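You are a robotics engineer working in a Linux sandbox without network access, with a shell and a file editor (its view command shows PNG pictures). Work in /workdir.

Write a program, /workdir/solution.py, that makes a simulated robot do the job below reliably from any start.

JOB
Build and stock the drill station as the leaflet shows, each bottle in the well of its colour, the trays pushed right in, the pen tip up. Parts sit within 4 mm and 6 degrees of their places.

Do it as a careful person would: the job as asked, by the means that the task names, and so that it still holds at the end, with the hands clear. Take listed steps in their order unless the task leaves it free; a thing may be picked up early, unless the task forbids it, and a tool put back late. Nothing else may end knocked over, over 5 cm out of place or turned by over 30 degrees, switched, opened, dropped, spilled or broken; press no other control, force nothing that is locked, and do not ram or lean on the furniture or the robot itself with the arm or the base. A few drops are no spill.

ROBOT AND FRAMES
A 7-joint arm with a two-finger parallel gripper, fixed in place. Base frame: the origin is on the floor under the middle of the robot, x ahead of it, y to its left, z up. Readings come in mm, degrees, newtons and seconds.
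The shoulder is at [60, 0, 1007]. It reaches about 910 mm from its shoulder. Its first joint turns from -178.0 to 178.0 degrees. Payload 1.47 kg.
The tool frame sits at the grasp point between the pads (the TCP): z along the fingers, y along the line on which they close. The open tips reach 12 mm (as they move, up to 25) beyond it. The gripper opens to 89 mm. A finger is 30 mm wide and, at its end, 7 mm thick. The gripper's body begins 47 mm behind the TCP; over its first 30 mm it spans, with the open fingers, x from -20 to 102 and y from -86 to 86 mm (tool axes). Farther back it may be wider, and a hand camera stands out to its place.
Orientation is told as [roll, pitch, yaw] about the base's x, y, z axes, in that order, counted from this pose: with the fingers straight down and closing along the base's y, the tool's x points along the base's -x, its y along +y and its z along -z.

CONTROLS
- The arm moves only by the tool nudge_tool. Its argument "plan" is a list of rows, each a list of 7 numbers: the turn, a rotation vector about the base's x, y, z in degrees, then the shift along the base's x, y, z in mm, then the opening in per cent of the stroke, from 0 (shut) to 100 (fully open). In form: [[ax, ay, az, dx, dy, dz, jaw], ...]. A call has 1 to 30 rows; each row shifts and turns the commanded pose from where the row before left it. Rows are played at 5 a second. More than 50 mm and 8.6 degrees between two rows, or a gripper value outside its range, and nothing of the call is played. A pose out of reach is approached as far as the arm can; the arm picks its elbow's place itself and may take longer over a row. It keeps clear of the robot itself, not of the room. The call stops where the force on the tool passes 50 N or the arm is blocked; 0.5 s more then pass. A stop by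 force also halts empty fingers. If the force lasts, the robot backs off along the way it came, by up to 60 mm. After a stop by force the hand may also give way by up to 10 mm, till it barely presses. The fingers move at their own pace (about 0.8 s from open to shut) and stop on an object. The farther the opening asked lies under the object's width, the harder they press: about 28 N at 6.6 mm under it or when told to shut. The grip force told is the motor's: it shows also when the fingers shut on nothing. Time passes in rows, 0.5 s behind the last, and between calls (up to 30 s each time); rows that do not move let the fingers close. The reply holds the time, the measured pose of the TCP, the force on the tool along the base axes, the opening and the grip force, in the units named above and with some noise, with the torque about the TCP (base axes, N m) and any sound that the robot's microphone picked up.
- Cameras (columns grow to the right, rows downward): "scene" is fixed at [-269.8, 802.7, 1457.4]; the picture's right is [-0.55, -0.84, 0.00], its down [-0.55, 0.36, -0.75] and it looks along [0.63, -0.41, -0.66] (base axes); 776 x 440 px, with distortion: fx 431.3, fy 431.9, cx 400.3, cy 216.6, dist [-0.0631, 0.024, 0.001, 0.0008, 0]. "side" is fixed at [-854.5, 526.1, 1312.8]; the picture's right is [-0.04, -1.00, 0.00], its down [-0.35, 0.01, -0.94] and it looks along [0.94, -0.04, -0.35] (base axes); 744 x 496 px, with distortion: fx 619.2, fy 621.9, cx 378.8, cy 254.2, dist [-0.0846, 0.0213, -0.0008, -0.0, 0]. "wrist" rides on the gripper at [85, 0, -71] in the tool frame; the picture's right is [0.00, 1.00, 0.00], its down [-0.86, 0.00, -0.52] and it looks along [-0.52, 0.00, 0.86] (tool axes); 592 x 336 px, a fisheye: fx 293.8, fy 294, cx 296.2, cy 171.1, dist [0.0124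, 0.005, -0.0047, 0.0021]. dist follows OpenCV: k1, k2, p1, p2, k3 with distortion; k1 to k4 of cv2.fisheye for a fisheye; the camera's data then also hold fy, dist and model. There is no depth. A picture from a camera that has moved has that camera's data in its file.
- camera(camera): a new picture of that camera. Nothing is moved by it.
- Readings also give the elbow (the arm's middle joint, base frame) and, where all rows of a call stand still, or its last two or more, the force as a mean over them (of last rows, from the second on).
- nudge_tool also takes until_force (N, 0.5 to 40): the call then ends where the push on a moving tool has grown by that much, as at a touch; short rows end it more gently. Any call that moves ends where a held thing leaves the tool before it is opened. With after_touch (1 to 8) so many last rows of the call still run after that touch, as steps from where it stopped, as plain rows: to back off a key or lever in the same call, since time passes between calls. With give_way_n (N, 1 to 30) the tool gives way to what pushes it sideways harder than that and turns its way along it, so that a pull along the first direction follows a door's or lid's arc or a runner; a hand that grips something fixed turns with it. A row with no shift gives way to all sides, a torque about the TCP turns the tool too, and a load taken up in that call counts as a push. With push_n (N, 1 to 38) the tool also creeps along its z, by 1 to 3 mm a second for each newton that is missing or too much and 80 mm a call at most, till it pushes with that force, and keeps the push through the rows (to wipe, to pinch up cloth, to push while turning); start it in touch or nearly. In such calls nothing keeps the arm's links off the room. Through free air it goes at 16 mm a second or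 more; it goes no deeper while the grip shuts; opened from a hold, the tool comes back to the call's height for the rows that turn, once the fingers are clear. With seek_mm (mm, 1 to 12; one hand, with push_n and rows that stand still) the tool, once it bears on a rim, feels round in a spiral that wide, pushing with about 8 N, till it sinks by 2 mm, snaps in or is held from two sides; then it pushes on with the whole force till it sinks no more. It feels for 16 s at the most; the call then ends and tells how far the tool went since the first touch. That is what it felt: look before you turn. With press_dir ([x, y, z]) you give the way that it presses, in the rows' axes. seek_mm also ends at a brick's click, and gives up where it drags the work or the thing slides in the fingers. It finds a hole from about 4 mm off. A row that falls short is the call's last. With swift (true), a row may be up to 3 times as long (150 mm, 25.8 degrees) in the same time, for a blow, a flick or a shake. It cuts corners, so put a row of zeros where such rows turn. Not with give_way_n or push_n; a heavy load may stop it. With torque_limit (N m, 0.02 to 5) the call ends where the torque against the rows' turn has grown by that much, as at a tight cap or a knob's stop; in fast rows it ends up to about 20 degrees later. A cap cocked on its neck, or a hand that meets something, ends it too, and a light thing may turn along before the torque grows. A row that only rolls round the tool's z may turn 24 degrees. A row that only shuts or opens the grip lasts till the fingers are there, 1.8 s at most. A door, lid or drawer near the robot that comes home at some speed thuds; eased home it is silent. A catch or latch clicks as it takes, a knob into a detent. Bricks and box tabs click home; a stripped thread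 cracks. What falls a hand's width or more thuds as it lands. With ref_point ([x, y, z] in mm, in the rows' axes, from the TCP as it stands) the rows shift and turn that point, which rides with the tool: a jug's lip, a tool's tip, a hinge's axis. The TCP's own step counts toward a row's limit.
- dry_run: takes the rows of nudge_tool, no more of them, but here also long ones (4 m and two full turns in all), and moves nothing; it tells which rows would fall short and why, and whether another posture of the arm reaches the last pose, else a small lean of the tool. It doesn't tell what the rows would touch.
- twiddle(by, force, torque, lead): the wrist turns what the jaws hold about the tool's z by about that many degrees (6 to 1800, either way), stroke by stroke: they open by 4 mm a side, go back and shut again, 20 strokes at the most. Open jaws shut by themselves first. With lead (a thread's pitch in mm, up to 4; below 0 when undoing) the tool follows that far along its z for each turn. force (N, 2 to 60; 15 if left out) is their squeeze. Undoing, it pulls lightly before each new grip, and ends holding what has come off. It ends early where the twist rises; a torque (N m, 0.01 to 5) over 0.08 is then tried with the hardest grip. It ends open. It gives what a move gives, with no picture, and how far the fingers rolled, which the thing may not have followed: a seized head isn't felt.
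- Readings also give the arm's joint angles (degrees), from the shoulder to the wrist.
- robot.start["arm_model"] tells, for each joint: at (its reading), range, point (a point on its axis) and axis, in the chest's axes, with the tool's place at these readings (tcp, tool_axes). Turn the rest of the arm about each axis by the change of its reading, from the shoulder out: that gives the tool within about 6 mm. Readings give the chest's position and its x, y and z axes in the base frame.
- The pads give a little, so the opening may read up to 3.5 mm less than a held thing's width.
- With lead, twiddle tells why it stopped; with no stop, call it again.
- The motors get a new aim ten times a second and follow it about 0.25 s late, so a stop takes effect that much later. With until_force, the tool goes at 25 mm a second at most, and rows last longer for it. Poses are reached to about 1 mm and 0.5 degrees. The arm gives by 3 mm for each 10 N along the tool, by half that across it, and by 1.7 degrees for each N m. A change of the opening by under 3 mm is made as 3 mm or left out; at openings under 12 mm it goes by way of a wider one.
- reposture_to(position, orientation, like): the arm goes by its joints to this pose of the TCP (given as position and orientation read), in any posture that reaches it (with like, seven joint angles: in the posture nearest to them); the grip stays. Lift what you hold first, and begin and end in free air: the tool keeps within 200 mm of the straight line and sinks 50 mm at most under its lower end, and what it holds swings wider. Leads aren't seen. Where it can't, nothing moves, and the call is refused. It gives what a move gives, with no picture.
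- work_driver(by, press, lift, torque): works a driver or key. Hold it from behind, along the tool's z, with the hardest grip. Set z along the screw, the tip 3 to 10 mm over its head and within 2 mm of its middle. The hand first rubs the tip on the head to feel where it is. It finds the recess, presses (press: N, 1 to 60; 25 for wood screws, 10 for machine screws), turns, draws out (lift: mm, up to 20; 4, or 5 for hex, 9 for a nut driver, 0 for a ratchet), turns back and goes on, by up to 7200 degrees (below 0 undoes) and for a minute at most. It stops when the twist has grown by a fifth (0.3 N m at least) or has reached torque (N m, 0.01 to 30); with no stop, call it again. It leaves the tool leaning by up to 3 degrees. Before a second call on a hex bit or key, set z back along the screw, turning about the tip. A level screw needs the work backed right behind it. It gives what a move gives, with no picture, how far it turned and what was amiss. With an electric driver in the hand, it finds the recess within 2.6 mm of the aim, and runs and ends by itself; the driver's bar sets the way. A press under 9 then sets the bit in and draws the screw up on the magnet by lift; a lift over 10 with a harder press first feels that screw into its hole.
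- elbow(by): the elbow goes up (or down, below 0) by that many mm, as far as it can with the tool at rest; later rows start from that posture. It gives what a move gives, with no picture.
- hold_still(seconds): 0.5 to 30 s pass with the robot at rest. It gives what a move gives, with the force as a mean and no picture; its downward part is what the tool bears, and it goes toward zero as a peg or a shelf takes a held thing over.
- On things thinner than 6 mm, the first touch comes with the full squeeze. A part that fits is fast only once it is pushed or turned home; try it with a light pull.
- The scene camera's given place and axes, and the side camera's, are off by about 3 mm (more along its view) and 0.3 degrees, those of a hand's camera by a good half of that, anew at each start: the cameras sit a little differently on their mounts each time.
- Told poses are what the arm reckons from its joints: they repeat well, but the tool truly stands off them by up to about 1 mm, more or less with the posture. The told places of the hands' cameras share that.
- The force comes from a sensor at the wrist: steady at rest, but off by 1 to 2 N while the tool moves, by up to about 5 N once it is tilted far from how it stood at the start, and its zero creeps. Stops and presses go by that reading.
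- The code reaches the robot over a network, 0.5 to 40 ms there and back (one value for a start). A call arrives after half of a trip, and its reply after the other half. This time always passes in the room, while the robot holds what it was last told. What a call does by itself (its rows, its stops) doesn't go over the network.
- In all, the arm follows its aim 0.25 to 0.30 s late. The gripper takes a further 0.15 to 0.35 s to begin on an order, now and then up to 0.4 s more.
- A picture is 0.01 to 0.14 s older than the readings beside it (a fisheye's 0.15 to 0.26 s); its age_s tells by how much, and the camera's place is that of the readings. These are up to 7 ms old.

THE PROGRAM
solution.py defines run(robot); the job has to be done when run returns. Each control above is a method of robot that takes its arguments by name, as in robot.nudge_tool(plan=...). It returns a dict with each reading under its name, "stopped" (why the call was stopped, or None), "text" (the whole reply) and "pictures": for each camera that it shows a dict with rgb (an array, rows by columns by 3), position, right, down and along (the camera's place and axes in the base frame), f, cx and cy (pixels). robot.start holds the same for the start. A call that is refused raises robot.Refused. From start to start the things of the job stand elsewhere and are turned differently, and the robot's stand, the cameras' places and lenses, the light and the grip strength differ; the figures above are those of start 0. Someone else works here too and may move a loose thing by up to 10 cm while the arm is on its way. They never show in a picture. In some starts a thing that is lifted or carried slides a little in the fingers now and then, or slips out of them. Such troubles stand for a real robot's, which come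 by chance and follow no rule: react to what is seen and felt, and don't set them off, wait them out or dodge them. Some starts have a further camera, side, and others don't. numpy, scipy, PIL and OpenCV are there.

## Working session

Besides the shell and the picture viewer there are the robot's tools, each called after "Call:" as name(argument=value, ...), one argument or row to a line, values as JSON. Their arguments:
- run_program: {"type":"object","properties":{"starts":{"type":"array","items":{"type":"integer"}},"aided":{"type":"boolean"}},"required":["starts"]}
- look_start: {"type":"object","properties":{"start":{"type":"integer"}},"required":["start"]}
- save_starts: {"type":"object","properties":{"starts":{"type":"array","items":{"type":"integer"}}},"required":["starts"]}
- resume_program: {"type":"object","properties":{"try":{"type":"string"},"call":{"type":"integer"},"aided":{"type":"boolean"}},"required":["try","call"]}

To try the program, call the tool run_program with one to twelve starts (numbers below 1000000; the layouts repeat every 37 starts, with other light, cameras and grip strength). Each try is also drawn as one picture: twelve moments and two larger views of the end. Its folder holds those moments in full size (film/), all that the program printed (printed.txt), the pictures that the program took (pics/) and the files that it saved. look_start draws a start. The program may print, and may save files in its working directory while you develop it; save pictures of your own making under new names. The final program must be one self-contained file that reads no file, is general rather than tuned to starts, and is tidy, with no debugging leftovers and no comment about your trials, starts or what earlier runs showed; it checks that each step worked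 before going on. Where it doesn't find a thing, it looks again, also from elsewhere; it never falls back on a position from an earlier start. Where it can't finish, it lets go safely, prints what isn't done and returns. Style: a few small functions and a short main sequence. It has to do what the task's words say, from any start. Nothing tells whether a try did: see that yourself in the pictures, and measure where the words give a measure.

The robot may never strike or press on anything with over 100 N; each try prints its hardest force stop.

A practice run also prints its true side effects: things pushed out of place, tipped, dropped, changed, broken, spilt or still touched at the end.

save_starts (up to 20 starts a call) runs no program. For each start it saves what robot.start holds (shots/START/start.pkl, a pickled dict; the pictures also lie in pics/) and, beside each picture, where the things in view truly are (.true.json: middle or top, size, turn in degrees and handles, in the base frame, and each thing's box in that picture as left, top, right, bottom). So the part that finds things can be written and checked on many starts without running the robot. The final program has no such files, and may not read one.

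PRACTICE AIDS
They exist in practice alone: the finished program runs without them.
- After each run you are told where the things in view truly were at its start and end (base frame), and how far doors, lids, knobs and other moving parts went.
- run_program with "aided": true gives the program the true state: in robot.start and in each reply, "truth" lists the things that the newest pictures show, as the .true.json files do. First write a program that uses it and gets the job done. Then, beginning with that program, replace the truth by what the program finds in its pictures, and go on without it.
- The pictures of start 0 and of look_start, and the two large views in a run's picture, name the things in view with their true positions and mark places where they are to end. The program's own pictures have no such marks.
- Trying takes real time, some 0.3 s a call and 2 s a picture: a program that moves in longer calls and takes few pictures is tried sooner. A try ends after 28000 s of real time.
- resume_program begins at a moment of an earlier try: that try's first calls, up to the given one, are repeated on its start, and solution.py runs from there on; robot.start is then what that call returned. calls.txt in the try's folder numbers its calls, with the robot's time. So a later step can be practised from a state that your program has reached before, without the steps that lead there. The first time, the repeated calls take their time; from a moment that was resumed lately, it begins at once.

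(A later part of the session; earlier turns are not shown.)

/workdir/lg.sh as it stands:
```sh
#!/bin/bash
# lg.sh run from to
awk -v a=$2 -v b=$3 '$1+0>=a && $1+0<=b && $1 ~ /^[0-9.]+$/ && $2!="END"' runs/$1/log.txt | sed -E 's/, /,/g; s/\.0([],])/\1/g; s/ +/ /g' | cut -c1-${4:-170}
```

Call:
run_program(
  starts=[0,3,4,5,7,16,28,6,8,9,10,11],
  aided=true,
)

```text
start 0: the program ran to its end; ended at 955 s after 687 calls; force stops 0; side effects: none; picture: runs/022_start0/film.png
truly, at the start (base frame, mm): station base middle [447.0, 462.0, 751.0], turned -40.0 degrees; railed tower side middle [642.0, 334.0, 806.0], turned -45.0 degrees; railed tower side middle [684.0, 291.0, 806.0], turned -45.0 degrees; tower back middle [732.0, 244.0, 801.0], turned -45.0 degrees; tower roof middle [503.0, 152.0, 756.0], turned -132.0 degrees; blue tower tray middle [301.0, 622.0, 752.0], turned -51.0 degrees; pink tower tray middle [125.0, 593.0, 752.0], turned -51.0 degrees; yellow tower tray middle [308.0, 731.0, 752.0], turned -50.0 degrees; teal tower tray middle [180.0, 524.0, 752.0], turned -51.0 degrees; red drill bottle middle [92.0, 666.0, 771.0], turned 132.0 degrees; orange drill bottle middle [652.0, 91.0, 771.0], turned -45.0 degrees; yellow drill bottle middle [213.0, 766.0, 771.0], turned -51.0 degrees; green drill bottle middle [608.0, 134.0, 771.0], turned -45.0 degrees; teal drill bottle middle [49.0, 635.0, 771.0], turned -51.0 degrees; blue drill bottle middle [783.0, 134.0, 754.0], turned 52.0 degrees; purple drill bottle middle [654.0, 180.0, 771.0], turned -45.0 degrees
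truly, at the end (base frame, mm): station base middle [447.0, 462.0, 751.0], turned -40.0 degrees; railed tower side middle [419.0, 476.0, 806.0], turned -40.0 degrees; railed tower side middle [465.0, 437.0, 806.0], turned 141.0 degrees; tower back middle [476.0, 498.0, 802.0], turned -40.0 degrees; tower roof middle [441.0, 456.0, 866.0], turned -40.0 degrees; blue tower tray middle [436.0, 449.0, 779.0], turned -39.0 degrees; pink tower tray middle [435.0, 449.0, 800.0], turned -40.0 degrees; yellow tower tray middle [436.0, 450.0, 821.0], turned -40.0 degrees; teal tower tray middle [435.0, 450.0, 842.0], turned -39.0 degrees; red drill bottle middle [355.0, 541.0, 771.0], turned 25.0 degrees; orange drill bottle middle [390.0, 512.0, 771.0], turned -91.0 degrees; yellow drill bottle middle [508.0, 416.0, 771.0], turned -6.0 degrees; green drill bottle middle [542.0, 388.0, 771.0], turned -91.0 degrees; teal drill bottle middle [326.0, 506.0, 771.0], turned -80.0 degrees; blue drill bottle middle [361.0, 477.0, 771.0], turned -177.0 degrees; purple drill bottle middle [479.0, 381.0, 771.0], turned -2.0 degrees
not done: nothing

start 3: the program ran to its end; ended at 1192 s after 860 calls; force stops 0; side effects: none; picture: runs/022_start3/film.png
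truly, at the start (base frame, mm): station base middle [436.0, 483.0, 751.0], turned -43.0 degrees; railed tower side middle [607.0, 369.0, 806.0], turned -45.0 degrees; railed tower side middle [649.0, 327.0, 806.0], turned -45.0 degrees; tower back middle [697.0, 279.0, 801.0], turned -45.0 degrees; tower roof middle [529.0, 256.0, 756.0], turned -45.0 degrees; blue tower tray middle [291.0, 654.0, 752.0], turned -45.0 degrees; pink tower tray middle [119.0, 607.0, 752.0], turned -45.0 degrees; yellow tower tray middle [257.0, 766.0, 752.0], turned -63.0 degrees; teal tower tray middle [181.0, 544.0, 752.0], turned -45.0 degrees; red drill bottle middle [88.0, 689.0, 771.0], turned -45.0 degrees; orange drill bottle middle [665.0, 88.0, 754.0], turned -134.0 degrees; yellow drill bottle middle [177.0, 810.0, 771.0], turned 108.0 degrees; green drill bottle middle [546.0, 113.0, 771.0], turned -89.0 degrees; teal drill bottle middle [11.0, 648.0, 771.0], turned 44.0 degrees; blue drill bottle middle [756.0, 176.0, 754.0], turned 50.0 degrees; purple drill bottle middle [614.0, 200.0, 771.0], turned -117.0 degrees
truly, at the end (base frame, mm): station base middle [436.0, 483.0, 751.0], turned -43.0 degrees; railed tower side middle [409.0, 498.0, 806.0], turned -43.0 degrees; railed tower side middle [453.0, 457.0, 806.0], turned 137.0 degrees; tower back middle [468.0, 517.0, 802.0], turned 137.0 degrees; tower roof middle [431.0, 478.0, 866.0], turned -43.0 degrees; blue tower tray middle [422.0, 467.0, 779.0], turned -43.0 degrees; pink tower tray middle [425.0, 470.0, 800.0], turned -43.0 degrees; yellow tower tray middle [425.0, 469.0, 821.0], turned -43.0 degrees; teal tower tray middle [424.0, 471.0, 842.0], turned -43.0 degrees; red drill bottle middle [349.0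, 568.0, 771.0], turned -17.0 degrees; orange drill bottle middle [383.0, 537.0, 771.0], turned -10.0 degrees; yellow drill bottle middle [493.0, 433.0, 771.0], turned -12.0 degrees; green drill bottle middle [527.0, 403.0, 771.0], turned 2.0 degrees; teal drill bottle middle [319.0, 534.0, 771.0], turned 15.0 degrees; blue drill bottle middle [352.0, 504.0, 771.0], turned 148.0 degrees; purple drill bottle middle [463.0, 400.0, 771.0], turned -91.0 degrees
the blue tray has shifted in the fingers
the blue tray does not go in
the blue tray does not go in
the blue tray does not go in
not done: nothing

start 4: the program ran to its end; ended at 1493 s after 908 calls; force stops 0; side effects: none; picture: runs/022_start4/film.png
truly, at the start (base frame, mm): station base middle [452.0, 363.0, 751.0], turned -47.0 degrees; railed tower side middle [642.0, 263.0, 806.0], turned -45.0 degrees; railed tower side middle [684.0, 221.0, 806.0], turned -45.0 degrees; tower back middle [732.0, 173.0, 801.0], turned -45.0 degrees; tower roof middle [564.0, 150.0, 756.0], turned -45.0 degrees; blue tower tray middle [329.0, 549.0, 752.0], turned -42.0 degrees; pink tower tray middle [142.0, 499.0, 752.0], turned 136.0 degrees; yellow tower tray middle [300.0, 669.0, 752.0], turned -135.0 degrees; teal tower tray middle [217.0, 386.0, 752.0], turned 68.0 degrees; red drill bottle middle [125.0, 679.0, 754.0], turned -125.0 degrees; orange drill bottle middle [625.0, -35.0, 771.0], turned -74.0 degrees; yellow drill bottle middle [207.0, 715.0, 771.0], turned -33.0 degrees; green drill bottle middle [608.0, 64.0, 771.0], turned -45.0 degrees; teal drill bottle middle [85.0, 541.0, 771.0], turned -109.0 degrees; blue drill bottle middle [735.0, 6.0, 754.0], turned -132.0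 degrees; purple drill bottle middle [674.0, 128.0, 771.0], turned -148.0 degrees
truly, at the end (base frame, mm): station base middle [452.0, 363.0, 751.0], turned -47.0 degrees; railed tower side middle [426.0, 380.0, 806.0], turned -47.0 degrees; railed tower side middle [467.0, 335.0, 806.0], turned 133.0 degrees; tower back middle [486.0, 393.0, 801.0], turned -48.0 degrees; tower roof middle [446.0, 357.0, 866.0], turned -47.0 degrees; blue tower tray middle [438.0, 349.0, 779.0], turned -48.0 degrees; pink tower tray middle [439.0, 351.0, 800.0], turned -47.0 degrees; yellow tower tray middle [414.0, 193.0, 746.0], turned 19.0 degrees; teal tower tray middle [217.0, 386.0, 752.0], turned 68.0 degrees; red drill bottle middle [371.0, 454.0, 771.0], turned 137.0 degrees; orange drill bottle middle [403.0, 420.0, 771.0], turned -96.0 degrees; yellow drill bottle middle [505.0, 309.0, 771.0], turned -80.0 degrees; green drill bottle middle [536.0, 275.0, 771.0], turned -95.0 degrees; teal drill bottle middle [339.0, 424.0, 771.0], turned -153.0 degrees; blue drill bottle middle [369.0, 389.0, 771.0], turned 32.0 degrees; purple drill bottle middle [472.0, 278.0, 771.0], turned -179.0 degrees
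the pink tray slipped out of the fingers
a move was stopped: the held thing left the tool; the commanded pose is now the measured one
the yellow tray slipped out of the fingers
the yellow tray has shifted in the fingers
the fingers met something at the yellow tray
the fingers met something at the yellow tray
the arm finds no way
the arm finds no way
the arm finds no way
the arm finds no way
the arm finds no way
the arm finds no way
the arm finds no way
the arm finds no way
giving up at the yellow tray
not done: yellow tray, teal tray, pen, wax pot

start 5: the program ran to its end; ended at 1080 s after 784 calls; force stops 0; side effects: none; picture: runs/022_start5/film.png
truly, at the start (base frame, mm): station base middle [308.0, 447.0, 751.0], turned -46.0 degrees; railed tower side middle [505.0, 342.0, 806.0], turned -45.0 degrees; railed tower side middle [548.0, 300.0, 806.0], turned -45.0 degrees; tower back middle [595.0, 252.0, 801.0], turned -45.0 degrees; tower roof middle [357.0, 170.0, 756.0], turned -75.0 degrees; blue tower tray middle [185.0, 619.0, 752.0], turned -45.0 degrees; pink tower tray middle [13.0, 571.0, 752.0], turned -45.0 degrees; yellow tower tray middle [147.0, 745.0, 752.0], turned -133.0 degrees; teal tower tray middle [61.0, 465.0, 752.0], turned -86.0 degrees; red drill bottle middle [-98.0, 677.0, 754.0], turned -134.0 degrees; orange drill bottle middle [496.0, 36.0, 771.0], turned 65.0 degrees; yellow drill bottle middle [47.0, 756.0, 771.0], turned -62.0 degrees; green drill bottle middle [487.0, 154.0, 771.0], turned 22.0 degrees; teal drill bottle middle [-62.0, 582.0, 771.0], turned 36.0 degrees; blue drill bottle middle [565.0, 165.0, 771.0], turned 166.0 degrees; purple drill bottle middle [518.0, 189.0, 771.0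], turned -45.0 degrees
truly, at the end (base frame, mm): station base middle [308.0, 447.0, 751.0], turned -46.0 degrees; railed tower side middle [281.0, 463.0, 806.0], turned -46.0 degrees; railed tower side middle [323.0, 420.0, 806.0], turned 135.0 degrees; tower back middle [340.0, 479.0, 802.0], turned -45.0 degrees; tower roof middle [302.0, 442.0, 866.0], turned -45.0 degrees; blue tower tray middle [293.0, 434.0, 779.0], turned -46.0 degrees; pink tower tray middle [295.0, 434.0, 800.0], turned -46.0 degrees; yellow tower tray middle [295.0, 435.0, 821.0], turned -46.0 degrees; teal tower tray middle [294.0, 435.0, 842.0], turned -45.0 degrees; red drill bottle middle [225.0, 535.0, 771.0], turned -125.0 degrees; orange drill bottle middle [256.0, 503.0, 771.0], turned 53.0 degrees; yellow drill bottle middle [362.0, 395.0, 771.0], turned 151.0 degrees; green drill bottle middle [394.0, 362.0, 771.0], turned -66.0 degrees; teal drill bottle middle [192.0, 504.0, 771.0], turned -8.0 degrees; blue drill bottle middle [224.0, 471.0, 771.0], turned -122.0 degrees; purple drill bottle middle [331.0, 363.0, 771.0], turned -20.0 degrees
not done: nothing

start 7: the program ran to its end; ended at 999 s after 722 calls; force stops 0; side effects: none; picture: runs/022_start7/film.png
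truly, at the start (base frame, mm): station base middle [353.0, 431.0, 751.0], turned -49.0 degrees; railed tower side middle [547.0, 314.0, 806.0], turned -45.0 degrees; railed tower side middle [589.0, 272.0, 806.0], turned -45.0 degrees; tower back middle [636.0, 224.0, 801.0], turned -45.0 degrees; tower roof middle [469.0, 202.0, 756.0], turned -45.0 degrees; blue tower tray middle [217.0, 598.0, 752.0], turned -42.0 degrees; pink tower tray middle [48.0, 540.0, 752.0], turned -42.0 degrees; yellow tower tray middle [163.0, 684.0, 752.0], turned -45.0 degrees; teal tower tray middle [122.0, 402.0, 750.0], turned -129.0 degrees; red drill bottle middle [3.0, 627.0, 771.0], turned -43.0 degrees; orange drill bottle middle [592.0, 21.0, 754.0], turned -133.0 degrees; yellow drill bottle middle [100.0, 757.0, 771.0], turned -21.0 degrees; green drill bottle middle [514.0, 134.0, 771.0], turned 46.0 degrees; teal drill bottle middle [-57.0, 590.0, 771.0], turned -69.0 degrees; blue drill bottle middle [666.0, 84.0, 754.0], turned 39.0 degrees; purple drill bottle middle [590.0, 132.0, 771.0], turned -176.0 degrees
truly, at the end (base frame, mm): station base middle [353.0, 431.0, 751.0], turned -49.0 degrees; railed tower side middle [328.0, 449.0, 806.0], turned -49.0 degrees; railed tower side middle [368.0, 404.0, 806.0], turned 131.0 degrees; tower back middle [389.0, 462.0, 802.0], turned -49.0 degrees; tower roof middle [348.0, 427.0, 866.0], turned -48.0 degrees; blue tower tray middle [340.0, 419.0, 779.0], turned -49.0 degrees; pink tower tray middle [342.0, 420.0, 800.0], turned -49.0 degrees; yellow tower tray middle [341.0, 419.0, 821.0], turned -49.0 degrees; teal tower tray middle [341.0, 419.0, 842.0], turned -48.0 degrees; red drill bottle middle [275.0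, 523.0, 771.0], turned -68.0 degrees; orange drill bottle middle [305.0, 490.0, 771.0], turned 53.0 degrees; yellow drill bottle middle [405.0, 376.0, 771.0], turned -80.0 degrees; green drill bottle middle [435.0, 343.0, 771.0], turned 3.0 degrees; teal drill bottle middle [242.0, 494.0, 771.0], turned -100.0 degrees; blue drill bottle middle [271.0, 459.0, 771.0], turned -173.0 degrees; purple drill bottle middle [372.0, 346.0, 771.0], turned -143.0 degrees
not done: nothing

start 16: the program ran to its end; ended at 904 s after 502 calls; force stops 0; side effects: station bottle red on the floor; picture: runs/022_start16/film.png
truly, at the start (base frame, mm): station base middle [473.0, -7.0, 751.0], turned -86.0 degrees; railed tower side middle [552.0, -214.0, 806.0], turned -91.0 degrees; railed tower side middle [550.0, -274.0, 806.0], turned -91.0 degrees; tower back middle [549.0, -341.0, 801.0], turned -91.0 degrees; tower roof middle [416.0, -235.0, 756.0], turned -91.0 degrees; blue tower tray middle [529.0, 205.0, 752.0], turned 112.0 degrees; pink tower tray middle [363.0, 295.0, 752.0], turned -90.0 degrees; yellow tower tray middle [518.0, 295.0, 752.0], turned -90.0 degrees; teal tower tray middle [333.0, 207.0, 752.0], turned 112.0 degrees; red drill bottle middle [364.0, 449.0, 754.0], turned 177.0 degrees; orange drill bottle middle [328.0, -451.0, 754.0], turned -4.0 degrees; yellow drill bottle middle [566.0, 446.0, 754.0], turned 178.0 degrees; green drill bottle middle [339.0, -343.0, 771.0], turned -105.0 degrees; teal drill bottle middle [330.0, 375.0, 771.0], turned -90.0 degrees; blue drill bottle middle [423.0, -399.0, 771.0], turned -26.0 degrees; purple drill bottle middle [449.0, -328.0, 771.0], turned -91.0 degrees
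truly, at the end (base frame, mm): station base middle [473.0, -7.0, 751.0], turned -86.0 degrees; railed tower side middle [552.0, -214.0, 806.0], turned -91.0 degrees; railed tower side middle [550.0, -274.0, 806.0], turned -91.0 degrees; tower back middle [549.0, -341.0, 801.0], turned -91.0 degrees; tower roof middle [416.0, -235.0, 756.0], turned -91.0 degrees; blue tower tray middle [529.0, 205.0, 752.0], turned 112.0 degrees; pink tower tray middle [363.0, 295.0, 752.0], turned -90.0 degrees; yellow tower tray middle [518.0, 295.0, 752.0], turned -90.0 degrees; teal tower tray middle [333.0, 207.0, 752.0], turned 112.0 degrees; red drill bottle middle [413.0, -83.0, 14.0], turned 85.0 degrees; orange drill bottle middle [328.0, -451.0, 754.0], turned -4.0 degrees; yellow drill bottle middle [566.0, 446.0, 754.0], turned 178.0 degrees; green drill bottle middle [339.0, -343.0, 771.0], turned -105.0 degrees; teal drill bottle middle [330.0, 375.0, 771.0], turned -90.0 degrees; blue drill bottle middle [423.0, -399.0, 771.0], turned -26.0 degrees; purple drill bottle middle [449.0, -328.0, 771.0], turned -91.0 degrees
the red bottle is not where it was
the red bottle is not where it was
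the red bottle is not where it was
the red bottle is not where it was
the red bottle is not where it was
the red bottle is not where it was
the red bottle is not where it was
the red bottle is not where it was
the red bottle is not where it was
the red bottle is not where it was
the red bottle is not where it was
the red bottle is not where it was
the red bottle is not where it was
the red bottle is not where it was
the red bottle is not where it was
the red bottle is not where it was
the red bottle is not where it was
the red bottle is not where it was
the red bottle is not where it was
giving up at the red bottle
not done: red bottle, orange bottle, yellow bottle, green bottle, teal bottle, blue bottle, purple bottle, pink bottle, left side, right side, back, roof, blue tray, pink tray, yellow tray, teal tray, pen, wax pot

start 28: the program ran to its end; ended at 1511 s after 1075 calls; force stops 0; side effects: none; picture: runs/022_start28/film.png
truly, at the start (base frame, mm): station base middle [415.0, 323.0, 751.0], turned -40.0 degrees; railed tower side middle [607.0, 228.0, 806.0], turned -45.0 degrees; railed tower side middle [649.0, 185.0, 806.0], turned -45.0 degrees; tower back middle [697.0, 138.0, 801.0], turned -45.0 degrees; tower roof middle [529.0, 115.0, 756.0], turned -45.0 degrees; blue tower tray middle [284.0, 520.0, 752.0], turned -41.0 degrees; pink tower tray middle [115.0, 462.0, 752.0], turned -41.0 degrees; yellow tower tray middle [208.0, 580.0, 752.0], turned 136.0 degrees; teal tower tray middle [187.0, 328.0, 751.0], turned -175.0 degrees; red drill bottle middle [-6.0, 557.0, 754.0], turned -125.0 degrees; orange drill bottle middle [624.0, -93.0, 754.0], turned -118.0 degrees; yellow drill bottle middle [132.0,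 643.0, 771.0], turned -71.0 degrees; green drill bottle middle [581.0, 47.0, 771.0], turned -120.0 degrees; teal drill bottle middle [34.0, 490.0, 771.0], turned -41.0 degrees; blue drill bottle middle [700.0, 51.0, 771.0], turned 53.0 degrees; purple drill bottle middle [619.0, 74.0, 771.0], turned -45.0 degrees
truly, at the end (base frame, mm): station base middle [415.0, 323.0, 751.0], turned -40.0 degrees; railed tower side middle [387.0, 336.0, 807.0], turned -40.0 degrees; railed tower side middle [433.0, 298.0, 807.0], turned 140.0 degrees; tower back middle [445.0, 359.0, 802.0], turned -40.0 degrees; tower roof middle [409.0, 317.0, 866.0], turned -40.0 degrees; blue tower tray middle [403.0, 308.0, 779.0], turned -40.0 degrees; pink tower tray middle [403.0, 308.0, 800.0], turned -40.0 degrees; yellow tower tray middle [406.0, 310.0, 821.0], turned -40.0 degrees; teal tower tray middle [404.0, 308.0, 842.0], turned -40.0 degrees; red drill bottle middle [323.0, 403.0, 771.0], turned -7.0 degrees; orange drill bottle middle [359.0, 374.0, 771.0], turned -58.0 degrees; yellow drill bottle middle [475.0, 275.0, 771.0], turned 155.0 degrees; green drill bottle middle [509.0, 247.0, 771.0], turned 165.0 degrees; teal drill bottle middle [294.0, 368.0, 771.0], turned -85.0 degrees; blue drill bottle middle [330.0, 339.0, 771.0], turned 39.0 degrees; purple drill bottle middle [446.0, 242.0, 771.0], turned -30.0 degrees
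the orange bottle is not where it was
the blue tray slipped out of the fingers
the yellow tray slipped out of the fingers
the fingers met something at the yellow tray
the fingers met something at the yellow tray
the fingers met something at the yellow tray
the fingers met something at the yellow tray
the yellow tray has shifted in the fingers
the yellow tray has shifted in the fingers
the yellow tray does not go in
the yellow tray does not go in
the yellow tray has shifted in the fingers
not done: nothing

start 6: the program ran to its end; ended at 1031 s after 747 calls; force stops 0; side effects: none; picture: runs/022_start6/film.png
truly, at the start (base frame, mm): station base middle [507.0, 10.0, 751.0], turned -90.0 degrees; railed tower side middle [544.0, -205.0, 806.0], turned -87.0 degrees; railed tower side middle [547.0, -265.0, 806.0], turned -87.0 degrees; tower back middle [550.0, -331.0, 801.0], turned -87.0 degrees; tower roof middle [411.0, -236.0, 756.0], turned -87.0 degrees; blue tower tray middle [511.0, 216.0, 752.0], turned -95.0 degrees; pink tower tray middle [364.0, 317.0, 752.0], turned -95.0 degrees; yellow tower tray middle [519.0, 304.0, 752.0], turned -95.0 degrees; teal tower tray middle [357.0, 229.0, 752.0], turned -95.0 degrees; red drill bottle middle [440.0, 409.0, 771.0], turned -41.0 degrees; orange drill bottle middle [370.0, -461.0, 754.0], turned -174.0 degrees; yellow drill bottle middle [551.0, 412.0, 771.0], turned -5.0 degrees; green drill bottle middle [385.0, -329.0, 771.0], turned -87.0 degrees; teal drill bottle middle [330.0, 380.0, 771.0], turned -5.0 degrees; blue drill bottle middle [452.0, -388.0, 771.0], turned -87.0 degrees; purple drill bottle middle [450.0, -326.0, 771.0], turned -87.0 degrees
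truly, at the end (base frame, mm): station base middle [507.0, 10.0, 751.0], turned -90.0 degrees; railed tower side middle [499.0, 40.0, 806.0], turned -90.0 degrees; railed tower side middle [499.0, -21.0, 806.0], turned 91.0 degrees; tower back middle [552.0, 10.0, 802.0], turned -90.0 degrees; tower roof middle [499.0, 9.0, 866.0], turned 90.0 degrees; blue tower tray middle [489.0, 10.0, 779.0], turned -90.0 degrees; pink tower tray middle [480.0, 10.0, 800.0], turned -89.0 degrees; yellow tower tray middle [489.0, 8.0, 821.0], turned -89.0 degrees; teal tower tray middle [489.0, 8.0, 842.0], turned -89.0 degrees; red drill bottle middle [508.0, 130.0, 771.0], turned -75.0 degrees; orange drill bottle middle [508.0, 85.0, 771.0], turned 124.0 degrees; yellow drill bottle middle [509.0, -67.0, 771.0], turned -49.0 degrees; green drill bottle middle [510.0, -111.0, 771.0], turned -102.0 degrees; teal drill bottle middle [463.0, 130.0, 771.0], turned -36.0 degrees; blue drill bottle middle [463.0, 85.0, 771.0], turned -11.0 degrees; purple drill bottle middle [464.0, -67.0, 771.0], turned -46.0 degrees
the purple bottle is not where it was
the roof slipped out of the fingers
the pink tray has shifted in the fingers
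not done: nothing

start 8: the program ran to its end; ended at 1092 s after 832 calls; force stops 0; side effects: none; picture: runs/022_start8/film.png
truly, at the start (base frame, mm): station base middle [389.0, 382.0, 751.0], turned -45.0 degrees; railed tower side middle [586.0, 270.0, 806.0], turned -49.0 degrees; railed tower side middle [625.0, 224.0, 806.0], turned -49.0 degrees; tower back middle [669.0, 174.0, 801.0], turned -49.0 degrees; tower roof middle [500.0, 163.0, 756.0], turned -49.0 degrees; blue tower tray middle [279.0, 555.0, 752.0], turned -48.0 degrees; pink tower tray middle [104.0, 518.0, 752.0], turned -48.0 degrees; yellow tower tray middle [220.0, 621.0, 752.0], turned -48.0 degrees; teal tower tray middle [129.0, 398.0, 752.0], turned 75.0 degrees; red drill bottle middle [74.0, 612.0, 771.0], turned 32.0 degrees; orange drill bottle middle [571.0, 59.0, 771.0], turned 33.0 degrees; yellow drill bottle middle [165.0, 737.0, 771.0], turned 28.0 degrees; green drill bottle middle [480.0, 46.0, 771.0], turned 144.0 degrees; teal drill bottle middle [-12.0, 578.0, 771.0], turned 78.0 degrees; blue drill bottle middle [627.0, 69.0, 771.0], turned -49.0 degrees; purple drill bottle middle [586.0, 116.0, 771.0], turned -49.0 degrees
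truly, at the end (base frame, mm): station base middle [389.0, 382.0, 751.0], turned -45.0 degrees; railed tower side middle [405.0, 355.0, 806.0], turned 135.0 degrees; railed tower side middle [362.0, 398.0, 806.0], turned -45.0 degrees; tower back middle [421.0, 414.0, 802.0], turned -45.0 degrees; tower roof middle [384.0, 376.0, 866.0], turned -45.0 degrees; blue tower tray middle [375.0, 368.0, 779.0], turned -45.0 degrees; pink tower tray middle [377.0, 369.0, 800.0], turned -45.0 degrees; yellow tower tray middle [376.0, 368.0, 821.0], turned -45.0 degrees; teal tower tray middle [377.0, 370.0, 842.0], turned -45.0 degrees; red drill bottle middle [305.0, 469.0, 771.0], turned -59.0 degrees; orange drill bottle middle [337.0, 437.0, 771.0], turned 48.0 degrees; yellow drill bottle middle [444.0, 330.0, 771.0], turned -3.0 degrees; green drill bottle middle [476.0, 298.0, 771.0], turned 133.0 degrees; teal drill bottle middle [273.0, 437.0, 771.0], turned 27.0 degrees; blue drill bottle middle [305.0, 405.0, 771.0], turned 32.0 degrees; purple drill bottle middle [412.0, 298.0, 771.0], turned -14.0 degrees
the purple bottle slipped out of the fingers
the blue tray slipped out of the fingers
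the pen slipped out of the fingers
not done: nothing

start 9: the program ran to its end; ended at 911 s after 675 calls; force stops 0; side effects: none; picture: runs/022_start9/film.png
truly, at the start (base frame, mm): station base middle [484.0, 38.0, 751.0], turned -97.0 degrees; railed tower side middle [540.0, -168.0, 806.0], turned -90.0 degrees; railed tower side middle [540.0, -228.0, 806.0], turned -90.0 degrees; tower back middle [540.0, -295.0, 801.0], turned -90.0 degrees; tower roof middle [405.0, -193.0, 756.0], turned -90.0 degrees; blue tower tray middle [544.0, 243.0, 752.0], turned -92.0 degrees; pink tower tray middle [392.0, 336.0, 752.0], turned -92.0 degrees; yellow tower tray middle [547.0, 331.0, 752.0], turned -92.0 degrees; teal tower tray middle [334.0, 229.0, 752.0], turned -178.0 degrees; red drill bottle middle [421.0, 426.0, 771.0], turned 52.0 degrees; orange drill bottle middle [423.0, -296.0, 771.0], turned -1.0 degrees; yellow drill bottle middle [587.0, 447.0, 771.0], turned -115.0 degrees; green drill bottle middle [318.0, -195.0, 771.0], turned -47.0 degrees; teal drill bottle middle [361.0, 417.0, 771.0], turned -92.0 degrees; blue drill bottle middle [440.0, -347.0, 771.0], turned -90.0 degrees; purple drill bottle middle [481.0, -273.0, 771.0], turned -47.0 degrees
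truly, at the end (base frame, mm): station base middle [484.0, 38.0, 751.0], turned -97.0 degrees; railed tower side middle [480.0, 68.0, 806.0], turned -97.0 degrees; railed tower side middle [472.0, 9.0, 806.0], turned 83.0 degrees; tower back middle [531.0, 32.0, 802.0], turned -97.0 degrees; tower roof middle [477.0, 38.0, 866.0], turned -97.0 degrees; blue tower tray middle [463.0, 40.0, 779.0], turned -97.0 degrees; pink tower tray middle [464.0, 39.0, 800.0], turned -97.0 degrees; yellow tower tray middle [469.0, 39.0, 821.0], turned -97.0 degrees; teal tower tray middle [464.0, 40.0, 842.0], turned -97.0 degrees; red drill bottle middle [501.0, 158.0, 771.0], turned -55.0 degrees; orange drill bottle middle [496.0, 113.0, 771.0], turned -21.0 degrees; yellow drill bottle middle [477.0, -38.0, 771.0], turned -84.0 degrees; green drill bottle middle [472.0, -83.0, 771.0], turned 69.0 degrees; teal drill bottle middle [457.0, 163.0, 771.0], turned -46.0 degrees; blue drill bottle middle [451.0, 118.0, 771.0], turned -19.0 degrees; purple drill bottle middle [432.0, -33.0, 771.0], turned 129.0 degrees
the green bottle is not where it was
the yellow tray has shifted in the fingers
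not done: nothing

start 10: the program ran to its end; ended at 930 s after 679 calls; force stops 0; side effects: none; picture: runs/022_start10/film.png
truly, at the start (base frame, mm): station base middle [358.0, 416.0, 751.0], turned -55.0 degrees; railed tower side middle [541.0, 304.0, 806.0], turned -45.0 degrees; railed tower side middle [583.0, 261.0, 806.0], turned -45.0 degrees; tower back middle [630.0, 213.0, 801.0], turned -45.0 degrees; tower roof middle [462.0, 191.0, 756.0], turned -45.0 degrees; blue tower tray middle [231.0, 614.0, 752.0], turned -42.0 degrees; pink tower tray middle [48.0, 529.0, 752.0], turned -40.0 degrees; yellow tower tray middle [148.0, 648.0, 752.0], turned -40.0 degrees; teal tower tray middle [116.0, 473.0, 752.0], turned -40.0 degrees; red drill bottle middle [11.0, 609.0, 771.0], turned -40.0 degrees; orange drill bottle middle [547.0, 70.0, 771.0], turned 155.0 degrees; yellow drill bottle middle [127.0, 735.0, 771.0], turned -95.0 degrees; green drill bottle middle [491.0, 109.0, 771.0], turned -21.0 degrees; teal drill bottle middle [-64.0, 630.0, 754.0], turned 48.0 degrees; blue drill bottle middle [628.0, 102.0, 771.0], turned 77.0 degrees; purple drill bottle middle [557.0, 132.0, 771.0], turned -150.0 degrees
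truly, at the end (base frame, mm): station base middle [358.0, 416.0, 751.0], turned -55.0 degrees; railed tower side middle [369.0, 386.0, 806.0], turned 125.0 degrees; railed tower side middle [335.0, 436.0, 806.0], turned -55.0 degrees; tower back middle [397.0, 442.0, 802.0], turned -55.0 degrees; tower roof middle [352.0, 411.0, 866.0], turned -55.0 degrees; blue tower tray middle [342.0, 405.0, 779.0], turned -55.0 degrees; pink tower tray middle [345.0, 405.0, 800.0], turned -55.0 degrees; yellow tower tray middle [344.0, 405.0, 821.0], turned -56.0 degrees; teal tower tray middle [344.0, 406.0, 842.0], turned -55.0 degrees; red drill bottle middle [292.0, 516.0, 771.0], turned -57.0 degrees; orange drill bottle middle [317.0, 479.0, 771.0], turned -102.0 degrees; yellow drill bottle middle [404.0, 355.0, 771.0], turned -35.0 degrees; green drill bottle middle [429.0, 318.0, 771.0], turned 59.0 degrees; teal drill bottle middle [254.0, 491.0, 771.0], turned -97.0 degrees; blue drill bottle middle [280.0, 454.0, 771.0], turned -163.0 degrees; purple drill bottle middle [366.0, 329.0, 771.0], turned -102.0 degrees
not done: nothing

start 11: the program ran to its end; ended at 599 s after 401 calls; force stops 0; side effects: none; picture: runs/022_start11/film.png
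truly, at the start (base frame, mm): station base middle [460.0, 453.0, 751.0], turned -45.0 degrees; railed tower side middle [642.0, 334.0, 806.0], turned -45.0 degrees; railed tower side middle [684.0, 291.0, 806.0], turned -45.0 degrees; tower back middle [732.0, 244.0, 801.0], turned -45.0 degrees; tower roof middle [524.0, 196.0, 756.0], turned -89.0 degrees; blue tower tray middle [327.0, 634.0, 752.0], turned -41.0 degrees; pink tower tray middle [178.0, 581.0, 752.0], turned 145.0 degrees; yellow tower tray middle [260.0, 691.0, 752.0], turned -41.0 degrees; teal tower tray middle [225.0, 517.0, 752.0], turned -41.0 degrees; red drill bottle middle [147.0, 664.0, 771.0], turned 160.0 degrees; orange drill bottle middle [648.0, -1.0, 754.0], turned -136.0 degrees; yellow drill bottle middle [214.0, 760.0, 771.0], turned -41.0 degrees; green drill bottle middle [636.0, 146.0, 771.0], turned 177.0 degrees; teal drill bottle middle [61.0, 647.0, 771.0], turned -124.0 degrees; blue drill bottle middle [706.0, 115.0, 771.0], turned 117.0 degrees; purple drill bottle middle [680.0, 192.0, 771.0], turned -78.0 degrees
truly, at the end (base frame, mm): station base middle [460.0, 453.0, 751.0], turned -45.0 degrees; railed tower side middle [651.0, 329.0, 813.0], turned -46.0 degrees; railed tower side middle [684.0, 291.0, 806.0], turned -45.0 degrees; tower back middle [732.0, 244.0, 801.0], turned -45.0 degrees; tower roof middle [524.0, 196.0, 756.0], turned -89.0 degrees; blue tower tray middle [327.0, 634.0, 752.0], turned -41.0 degrees; pink tower tray middle [178.0, 581.0, 752.0], turned 145.0 degrees; yellow tower tray middle [260.0, 691.0, 752.0], turned -41.0 degrees; teal tower tray middle [225.0, 517.0, 752.0], turned -41.0 degrees; red drill bottle middle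 [376.0, 539.0, 771.0], turned 140.0 degrees; orange drill bottle middle [408.0, 508.0, 771.0], turned 101.0 degrees; yellow drill bottle middle [515.0, 401.0, 771.0], turned -163.0 degrees; green drill bottle middle [546.0, 369.0, 771.0], turned -126.0 degrees; teal drill bottle middle [344.0, 508.0, 771.0], turned -155.0 degrees; blue drill bottle middle [376.0, 477.0, 771.0], turned -180.0 degrees; purple drill bottle middle [483.0, 369.0, 771.0], turned -49.0 degrees
the left side slipped out of the fingers
the left side was not found
giving up at the left side
not done: left side, right side, back, roof, blue tray, pink tray, yellow tray, teal tray, pen, wax pot
```

```bash
cd /workdir; ./lg.sh 022_start16 40 190 200 | head -90
```

```text
 40.6 swing [405.7,-50.8,223.6] err [0.2,-0.1,0.2] [0.1,0.1,-0.1] F [0,-0.2,0.2] w 88.7 J[-46,11,-2,103,1,56,19] dJ 2 
 43.2 swing [231.2,14,204.6] err [-0.4,0.4,0.5] [-0,-0.2,-0] F [0,0,0.1] w 88.7 J[-28,-8,-0,136,-4,28,-29] dJ 1 
 44.0 search rack 9 ([299.1,56.7,0],'yaw -5 tilt 0.0 score 0.64')
 44.0 search roof 9 ([224,-72,-16],'yaw -6 tilt 0.0 score 0.82')
 44.0 search left side 9 ([268.8,59.2,0.2],'yaw -6 tilt 0.0 score 0.62')
 44.0 search right side 9 ([209.1,64.7,0.5],'yaw -6 tilt 0.0 score 0.63')
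 44.0 search blue tray 9 ([-188,13.6,-16],'yaw -162 tilt 0.0 score 0.67')
 44.0 search pink tray 9 ([-303.7,-29,-16],'yaw -4 tilt 0.0 score 0.67')
 44.0 search yellow tray 9 ([-293.3,125.7,-16],'yaw -4 tilt 0.0 score 0.68')
 44.0 search teal tray 9 ([-203.2,-181.8,-16],'yaw -162 tilt 0.0 score 0.58')
 44.0 search back 9 ([338.8,52.6,0.1],'yaw -6 tilt 0.0 score 0.75')
 44.0 search red bottle 9 ([-436.5,-79.5,-7.7],'yaw -185 tilt 90.0 score 0.52')
 44.0 search orange bottle 9 ([408.2,-171.2,-7.7],'yaw -8 tilt 90.0 score 0.70')
 44.0 search yellow bottle 9 ([-419,122,-7.7],'yaw -184 tilt 90.0 score 0.70')
 44.0 search green bottle 9 ([326.2,-156.9,-16],'yaw 0 tilt 0.0 score 0.72')
 44.0 search teal bottle 9 ([-390.5,-116.6,-16],'yaw -1 tilt 0.0 score 0.72')
 44.0 search blue bottle 9 ([387.4,-76.4,-16],'yaw -181 tilt 0.0 score 0.72')
 44.0 search purple bottle 9 ([318.9,-46.2,-16],'yaw -2 tilt 0.0 score 0.70')
 44.0 search pink bottle 9 ([-396.4,12.2,-16],'yaw -180 tilt 0.0 score 0.53')
 44.0 search wax pot 9 ([230.8,-158.1,-16],'yaw -180 tilt 0.0 score 0.69')
 44.0 search pen 9 ([398.5,47,-0],'yaw -181 tilt 0.0 score 0.65')
 44.0 PLAN red bottle PARK[30,-160,-8]up0.0 lean 0/0 cost 4.3 w 28.6 [57,23,0,106,0,51,-32] [-9,-24,0,160,0,44,-13]
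 75.8 grip 44.6 -> 44.0 0.1 F [0.1,-0.1,0.2]
 77.4 swing [-130.3,114.5,154] err [] [] F [0.5,1.1,0.3] w 44.0 J[14,8,0,121,-2,40,-30] dJ 1 
 79.1 swing [-476.6,-76.4,95.4] err [-0.3,-0.6,0.4] [-0,0,0.3] F [0,-0.1,0.3] w 44.0 J[57,23,-1,106,0,52,-32] dJ 1 
 79.9 fit take red bottle pic 9 score 0.66 d [0.8,-0.6,-0.1] [-0,0,-0.7]
 80.7 glide [-475,-76.4,95.4] err [0.5,-0.2,0.4] [-0.1,0.1,0.1] F [0.4,-0.1,-0.4] w 44.0 J0,-31 
 86.2 glide [-475.7,-76.5,43.5] err [-0.2,-0.3,0.6] [-0.1,0,0.1] F [0.2,0,0.2] w 44.0 J0,-31 5 
 87.0 fit take red bottle pic 10 score 0.74 d [0.1,-0.3,0] [-0,0,-1]
 87.8 glide [-475.8,-76.4,43.8] err [-0.4,-0.2,0.9] [-0.1,0.1,-0.2] F [0.1,-0.3,0] w 44.0 J0,-30 
 90.7 glide [-475.1,-76.8,10.8] err [0.3,-0.6,-0.1] [-0.1,0,-0.1] F [0.3,-0.2,0.2] w 44.0 J0,-30 5 
 92.5 grip 0 -> 28.5 27.7 F [0,-0.3,0.4]
 94.5 glide [-475.1,-76.8,30.9] err [0.3,-0.6,-0] [0.1,-0.2,-0.2] F [0.3,0.2,-0.2] w 28.5 J0,-29 
 95.6 glide [-474.7,-76.6,94.9] err [0.7,-0.4,-0] [0.1,-0.3,-0.2] F [0.4,-0.3,-0.2] w 28.5 J0,-29 
 97.8 swing [30.2,-120.6,94.8] err [0.2,-0.4,-0.2] [-0.1,0,0] F [0.5,0,-0.1] w 28.5 J[-8,-24,-0,160,-0,44,-12] dJ 0 
 98.5 fit tried red bottle pic 11 score 0.71 d [0.5,0.7,-0.1] [1,0,-0.1]
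 98.5 fit track_base base pic 11 score 0.90 d [0.4,-0.2,0.2] [-0,-0,0]
 99.3 glide [30.1,-120.7,94.5] err [0.6,-0,-0.3] [-0.1,-0.1,-0.1] F [0.5,-0.1,-0.3] w 28.5 J0,-12 
 103.0 glide [29.1,-121.2,18.4] err [-0.4,-0.4,-0.3] [-0.1,-0.1,-0.1] F [0.1,0,-0.2] w 28.5 J0,-11 6 
 105.5 glide [28.9,-121.1,10.7] err [-0.6,-0.3,11.7] [-0.1,-0.1,-0.1] F [0.5,-0.1,0.1] w 28.5 J0,-11 3 STOP 10
 106.7 grip 38.6 -> 38.1 0.1 F [0.4,-0.4,-0.2]
 108.0 glide [29.4,-120.6,35.7] err [0.4,0.5,-0] [0,0,0] F [0.3,0.2,-0.3] w 38.1 J0,-12 
 109.2 glide [29.4,-120.9,95] err [0.5,0.2,0.3] [0.1,-0,-0] F [0.1,-0.3,-0.4] w 38.1 J0,-12 
 111.4 swing [-4.6,-129,182.3] err [0,0.4,0.2] [-0.1,0.2,-0.1] F [0.3,-0.3,-0.2] w 38.1 J[-2,-37,-0,153,-0,64,-86] dJ 1 
 112.7 grip 89.0 -> 88.7 0.1 F [0.4,-0.3,0]
 115.8 swing [11.1,-169.6,201.1] err [-0.4,-0.3,-0.1] [-0,-0,0.1] F [0.5,-0.2,-0.2] w 88.7 J[-6,-71,0,171,-1,60,-10] dJ 0 
 118.7 swing [63.6,-129,181.6] err [0,0.3,-0.5] [0,0.3,-0] F [0.2,0.1,-0.4] w 88.7 J[-16,-33,0,151,0,62,60] dJ 1 
 119.4 search red bottle 3 ([29.8,-159.4,-7.7],'yaw 90 tilt 90.0 score 0.53')
 119.4 PLAN red bottle lean 45/45 cost 13.6 w 28.6 [58,40,-70,118,19,94,147] [17,38,-0,80,-2,107,-2]
 128.2 grip 44.6 -> 44.0 0.0 F [-0.1,-0.2,0]
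 129.3 swing [63.3,-129.3,211.7] err [] [] F [0.3,0.3,0] w 44.0 J[-16,-35,0,147,0,68,60] dJ 0 
 130.9 swing [20.6,-134.7,111.5] err [] [] F [0.1,-0.2,-0.3] w 44.0 J[13,3,-28,131,9,83,103] dJ 10 
 132.8 swing [29.6,-105.8,124.2] err [] [] F [0.4,0.2,-0.7] w 44.0 J[62,41,-76,116,19,98,145] dJ 0 
 133.6 swing [29.9,-105.9,93.5] err [0,0,-0.2] [-0.1,0,0] F [0.2,0.1,-0.8] w 44.0 J[58,40,-70,118,19,94,147] dJ 0 
 134.3 fit take red bottle pic 15 score 0.53 d [0.2,0.8,-0.1] [-0,-0,-0.3]
 135.2 glide [29.9,-105.8,93.8] err [-0.4,-0.7,0.1] [0.1,0,0.3] F [0.2,0,0] w 44.0 J19,147 
 140.7 TEXT heard: thud,thud,thud
 140.7 glide [29.7,-104.6,42.1] err [-0.6,0.5,0.4] [-0,0,-0.2] F [0,-0.1,-0.2] w 44.0 J24,146 5 
 141.5 fit take red bottle pic 16 score 0.06 d [-1.5,1.5,-0] [-0,-0,-0.7]
 141.5 SETBACK the red bottle is not where it was
 142.7 grip 54.0 -> 53.9 0.1 F [0.2,-0.1,-0.7]
 145.8 glide [29.9,-104.9,168.7] err [-0.3,0.2,1.5] [0.2,-0,0.4] F [0.1,-0.2,-0.6] w 53.9 J12,149 
 151.3 swing [-4.4,-127.2,182.3] err [-0.4,0.1,0.2] [-0.1,0,0.2] F [0.3,0.1,-0.5] w 53.9 J[-2,-36,-0,153,-0,64,-86] dJ 1 
 152.6 grip 89.0 -> 88.7 0.0 F [0.3,0.2,-0.5]
 155.7 swing [12.1,-167.2,200.9] err [0.1,0,-0.3] [-0,-0,-0.1] F [-0.2,-0.1,-0.3] w 88.7 J[-6,-70,0,171,-1,59,-10] dJ 0 
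 158.6 swing [64.6,-127.2,182.5] err [0.4,0.1,0.4] [-0.1,-0,-0.1] F [0.4,0,-0.3] w 88.7 J[-16,-32,0,150,0,62,61] dJ 0 
 159.3 search red bottle 3 ([-121,-1.3,-11],'yaw -25 tilt 22.0 score 0.75')
 167.5 swing [-147.1,0.3,182] err [-0.6,-0.5,-0.1] [0.3,-0.2,-0.1] F [0.3,-0.2,-0.2] w 88.7 J[18,-7,1,128,-0,58,-65] dJ 1 
 170.5 swing [-90.7,-77.6,191.7] err [0.1,-0.2,0.1] [-0,0.1,0] F [0,-0.2,0.3] w 88.7 J[13,-48,0,170,2,29,8] dJ 1 
 173.6 swing [-78.8,0.3,182.1] err [-0.4,-0.5,0] [0.1,0.1,-0.1] F [0.5,-0.1,0.1] w 88.7 J[7,-9,2,131,1,58,86] dJ 2 
 174.3 search red bottle 3 False
 181.3 swing [-86.7,-7.4,243] err [0.1,0.4,0] [-0,-0.1,0.1] F [0.3,-0.2,-0.1] w 88.7 J[11,-36,-0,157,2,24,5] dJ 0 
 183.8 swing [-112.8,-38.8,255.4] err [-0.3,-0.1,-0.1] [0.1,0.3,0.2] F [0,-0.1,-0.2] w 88.7 J[14,-19,1,128,1,71,11] dJ 1 
 184.5 search red bottle 5 ([-136.4,0.8,-17],'yaw 2 tilt 22.0 score 0.28')
 184.5 PLAN red bottle lean 8/15 cost 3.3 w 28.6 [11,-1,1,131,10,53,-76] [16,9,-0,117,-1,69,-3]
```

View /workdir/runs/022_start16/film.png

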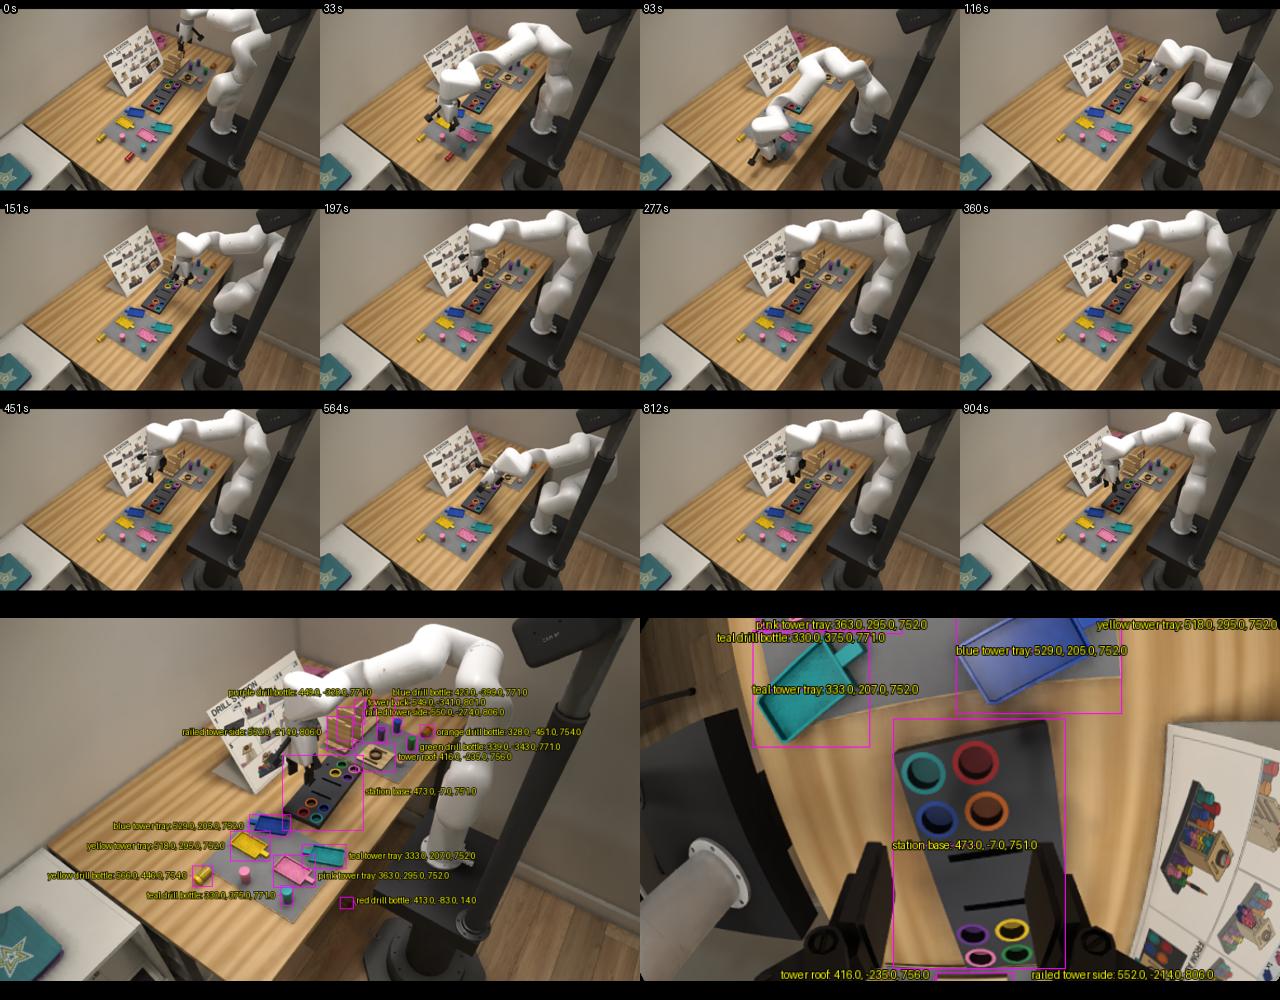

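```bash
cd /workdir && cat dev.py | head -70; ls runs/022_start16/pics | head -60 | tr '\n' ' '; grep -n "" runs/022_start16/calls.txt | sed -n '60,100p' | cut -c1-150
```

```text
import glob,pickle,json,sys
src=''.join(open(f).read() for f in sorted(glob.glob('/workdir/src/[a-y]_*.py')))
exec(compile(src,'core','exec'),globals())
from util import save,sheet,truth,load
def overlay(view,items,sc=2,scene=(),crop=None):
    im=cv2.resize(view.lens['rgb'],None,fx=sc,fy=sc,interpolation=cv2.INTER_CUBIC); U=[]
    for part,pose in items:
        t=Trace(view,part,pose,[s for s in scene if s[0] not in part.solids],1.5)
        if len(t.pixels)==0: continue
        for (u,v),s in zip((t.pixels+.5)*sc-.5,t.support()):
            cv2.circle(im,(int(round(u)),int(round(v))),1,(0,255,255) if s>.5 else (255,0,255),-1); U.append((u,v))
    if crop and U:
        U=np.array(U); a=np.maximum(U.min(0)-crop,0).astype(int); b=(U.max(0)+crop).astype(int); im=im[a[1]:b[1],a[0]:b[0]]
    return im
def yaw(P): return np.degrees(np.arctan2(P[1,0],P[0,0]))
def wview(c,w=89):
    told=shift(*c['position']); told[:3,:3]=np.transpose([c[a] for a in ('right','down','along')])
    M=shift(85,0,-71); M[:3,:3]=np.transpose([[0,1,0],[-.856,0,-.517],[-.517,0,.856]])
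    return View(c,hand_at(told@inv(M),w)[:6])
def dataset(s):
    S=pickle.load(open(f'/workdir/runs/006_start{s}/shots.pkl','rb')); V=[wview(c) for _,c,_ in S]
    b=[t for t in truth(s) if t['name']=='station base'][0]
    base=base_part(); base.pose=shift(*b['centre'][:2],762)@turn(z=b['yaw'])
    m,bal=calibrate(base,[V[i] for i in (0,1,2,5)])
    for v in V: v.correct(m,bal)
    return base,V
class Run:
    def __init__(s,d):
        s.d=glob.glob(f'/workdir/runs/{d}')[0]; s.S=pickle.load(open(s.d+'/states.pkl','rb'))
        s.files=sorted(f for f in glob.glob(s.d+'/pics/*_wrist.png'))
        s.files=s.files[len(s.files)-len(s.S):]
        s.parts={p.name:p for p in [p for p,_ in leaflet_steps()]+[base_part(),rack_part(),leaflet_part()]}
    def view(s,i):
        st=s.S[i]; c=dict(st['cam']); c['rgb']=cv2.imread(s.files[i])[...,::-1].copy()
        v=View(c,hand_at(st['tool'],st['opening'])[:6]); k=s.S[max(i,min(5,len(s.S)-1))]; v.correct(k['mount'],k['balance']); return v
    def scene(s,i,*without):
        st=s.S[i]; return [x for n,P in st['poses'].items() if P is not None and n not in without and n!=st['held'] for x in s.parts[n].placed(P)]
    def show(s,i,sc=2,crop=None,only=None):
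        st=s.S[i]; return overlay(s.view(i),[(s.parts[n],P) for n,g,P,x in st['fits'] if not only or only in n],sc,s.scene(i,*[f[0] for f in st['fits']]),crop)
class _R:
    def __init__(s,k): s.start=load(k)
def rebuild(R,i):
    "a Bench as it stood at picture i of a run"
    import re
    bench=Bench(_R(int(re.search(r'start(\d+)',R.d)[1])%37)); st=R.S[i]; steps=leaflet_steps(); N={p.name:p for p,_ in steps}
    N.update(base=bench.base,rack=bench.rack,leaflet=leaflet_part())
    for n,P in st['poses'].items(): N[n].pose=P
    bench.things=[N[n] for n in st['poses']]; bench.mount,bench.balance=st['mount'],st['balance']
    return bench,N,{p.name:s for p,s in steps}
000_scene.json 000_scene.png 000_side.json 000_side.png 000_wrist.json 000_wrist.png 004_wrist.json 004_wrist.png 007_wrist.json 007_wrist.png 011_wrist.json 011_wrist.png 014_wrist.json 014_wrist.png 020_wrist.json 020_wrist.png 025_wrist.json 025_wrist.png 031_wrist.json 031_wrist.png 034_wrist.json 034_wrist.png 038_wrist.json 038_wrist.png 044_wrist.json 044_wrist.png 053_wrist.json 053_wrist.png 064_wrist.json 064_wrist.png 076_wrist.json 076_wrist.png 080_wrist.json 080_wrist.png 083_wrist.json 083_wrist.png 091_wrist.json 091_wrist.png 099_wrist.json 099_wrist.png 107_wrist.json 107_wrist.png 110_wrist.json 110_wrist.png 114_wrist.json 114_wrist.png 118_wrist.json 118_wrist.png 121_wrist.json 121_wrist.png 124_wrist.json 124_wrist.png 128_wrist.json 128_wrist.png 131_wrist.json 131_wrist.png 136_wrist.json 136_wrist.png 142_wrist.json 142_wrist.png 60:60 111.4 s reposture_to
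61:61 112.7 s nudge_tool
62:62 113.5 s nudge_tool
63:63 113.5 s camera
64:64 115.8 s reposture_to
65:65 116.5 s nudge_tool
66:66 116.5 s camera
67:67 118.7 s reposture_to
68:68 119.4 s nudge_tool
69:69 119.4 s camera
70:70 128.2 s nudge_tool
71:71 129.3 s reposture_to
72:72 130.9 s reposture_to
73:73 132.8 s reposture_to
74:74 133.6 s reposture_to
75:75 134.3 s nudge_tool
76:76 134.4 s camera
77:77 135.2 s nudge_tool
78:78 135.9 s nudge_tool
79:79 136.6 s nudge_tool
80:80 137.4 s nudge_tool
81:81 140.7 s nudge_tool
82:82 141.5 s nudge_tool
83:83 141.5 s camera
84:84 142.7 s nudge_tool
85:85 145.8 s nudge_tool
86:86 151.3 s reposture_to
87:87 152.6 s nudge_tool
88:88 153.4 s nudge_tool
89:89 153.4 s camera
90:90 155.7 s reposture_to
91:91 156.4 s nudge_tool
92:92 156.4 s camera
93:93 158.6 s reposture_to
94:94 159.3 s nudge_tool
95:95 159.3 s camera
96:96 167.5 s reposture_to
97:97 168.3 s nudge_tool
98:98 168.3 s camera
99:99 170.5 s reposture_to
100:100 171.2 s nudge_tool
```

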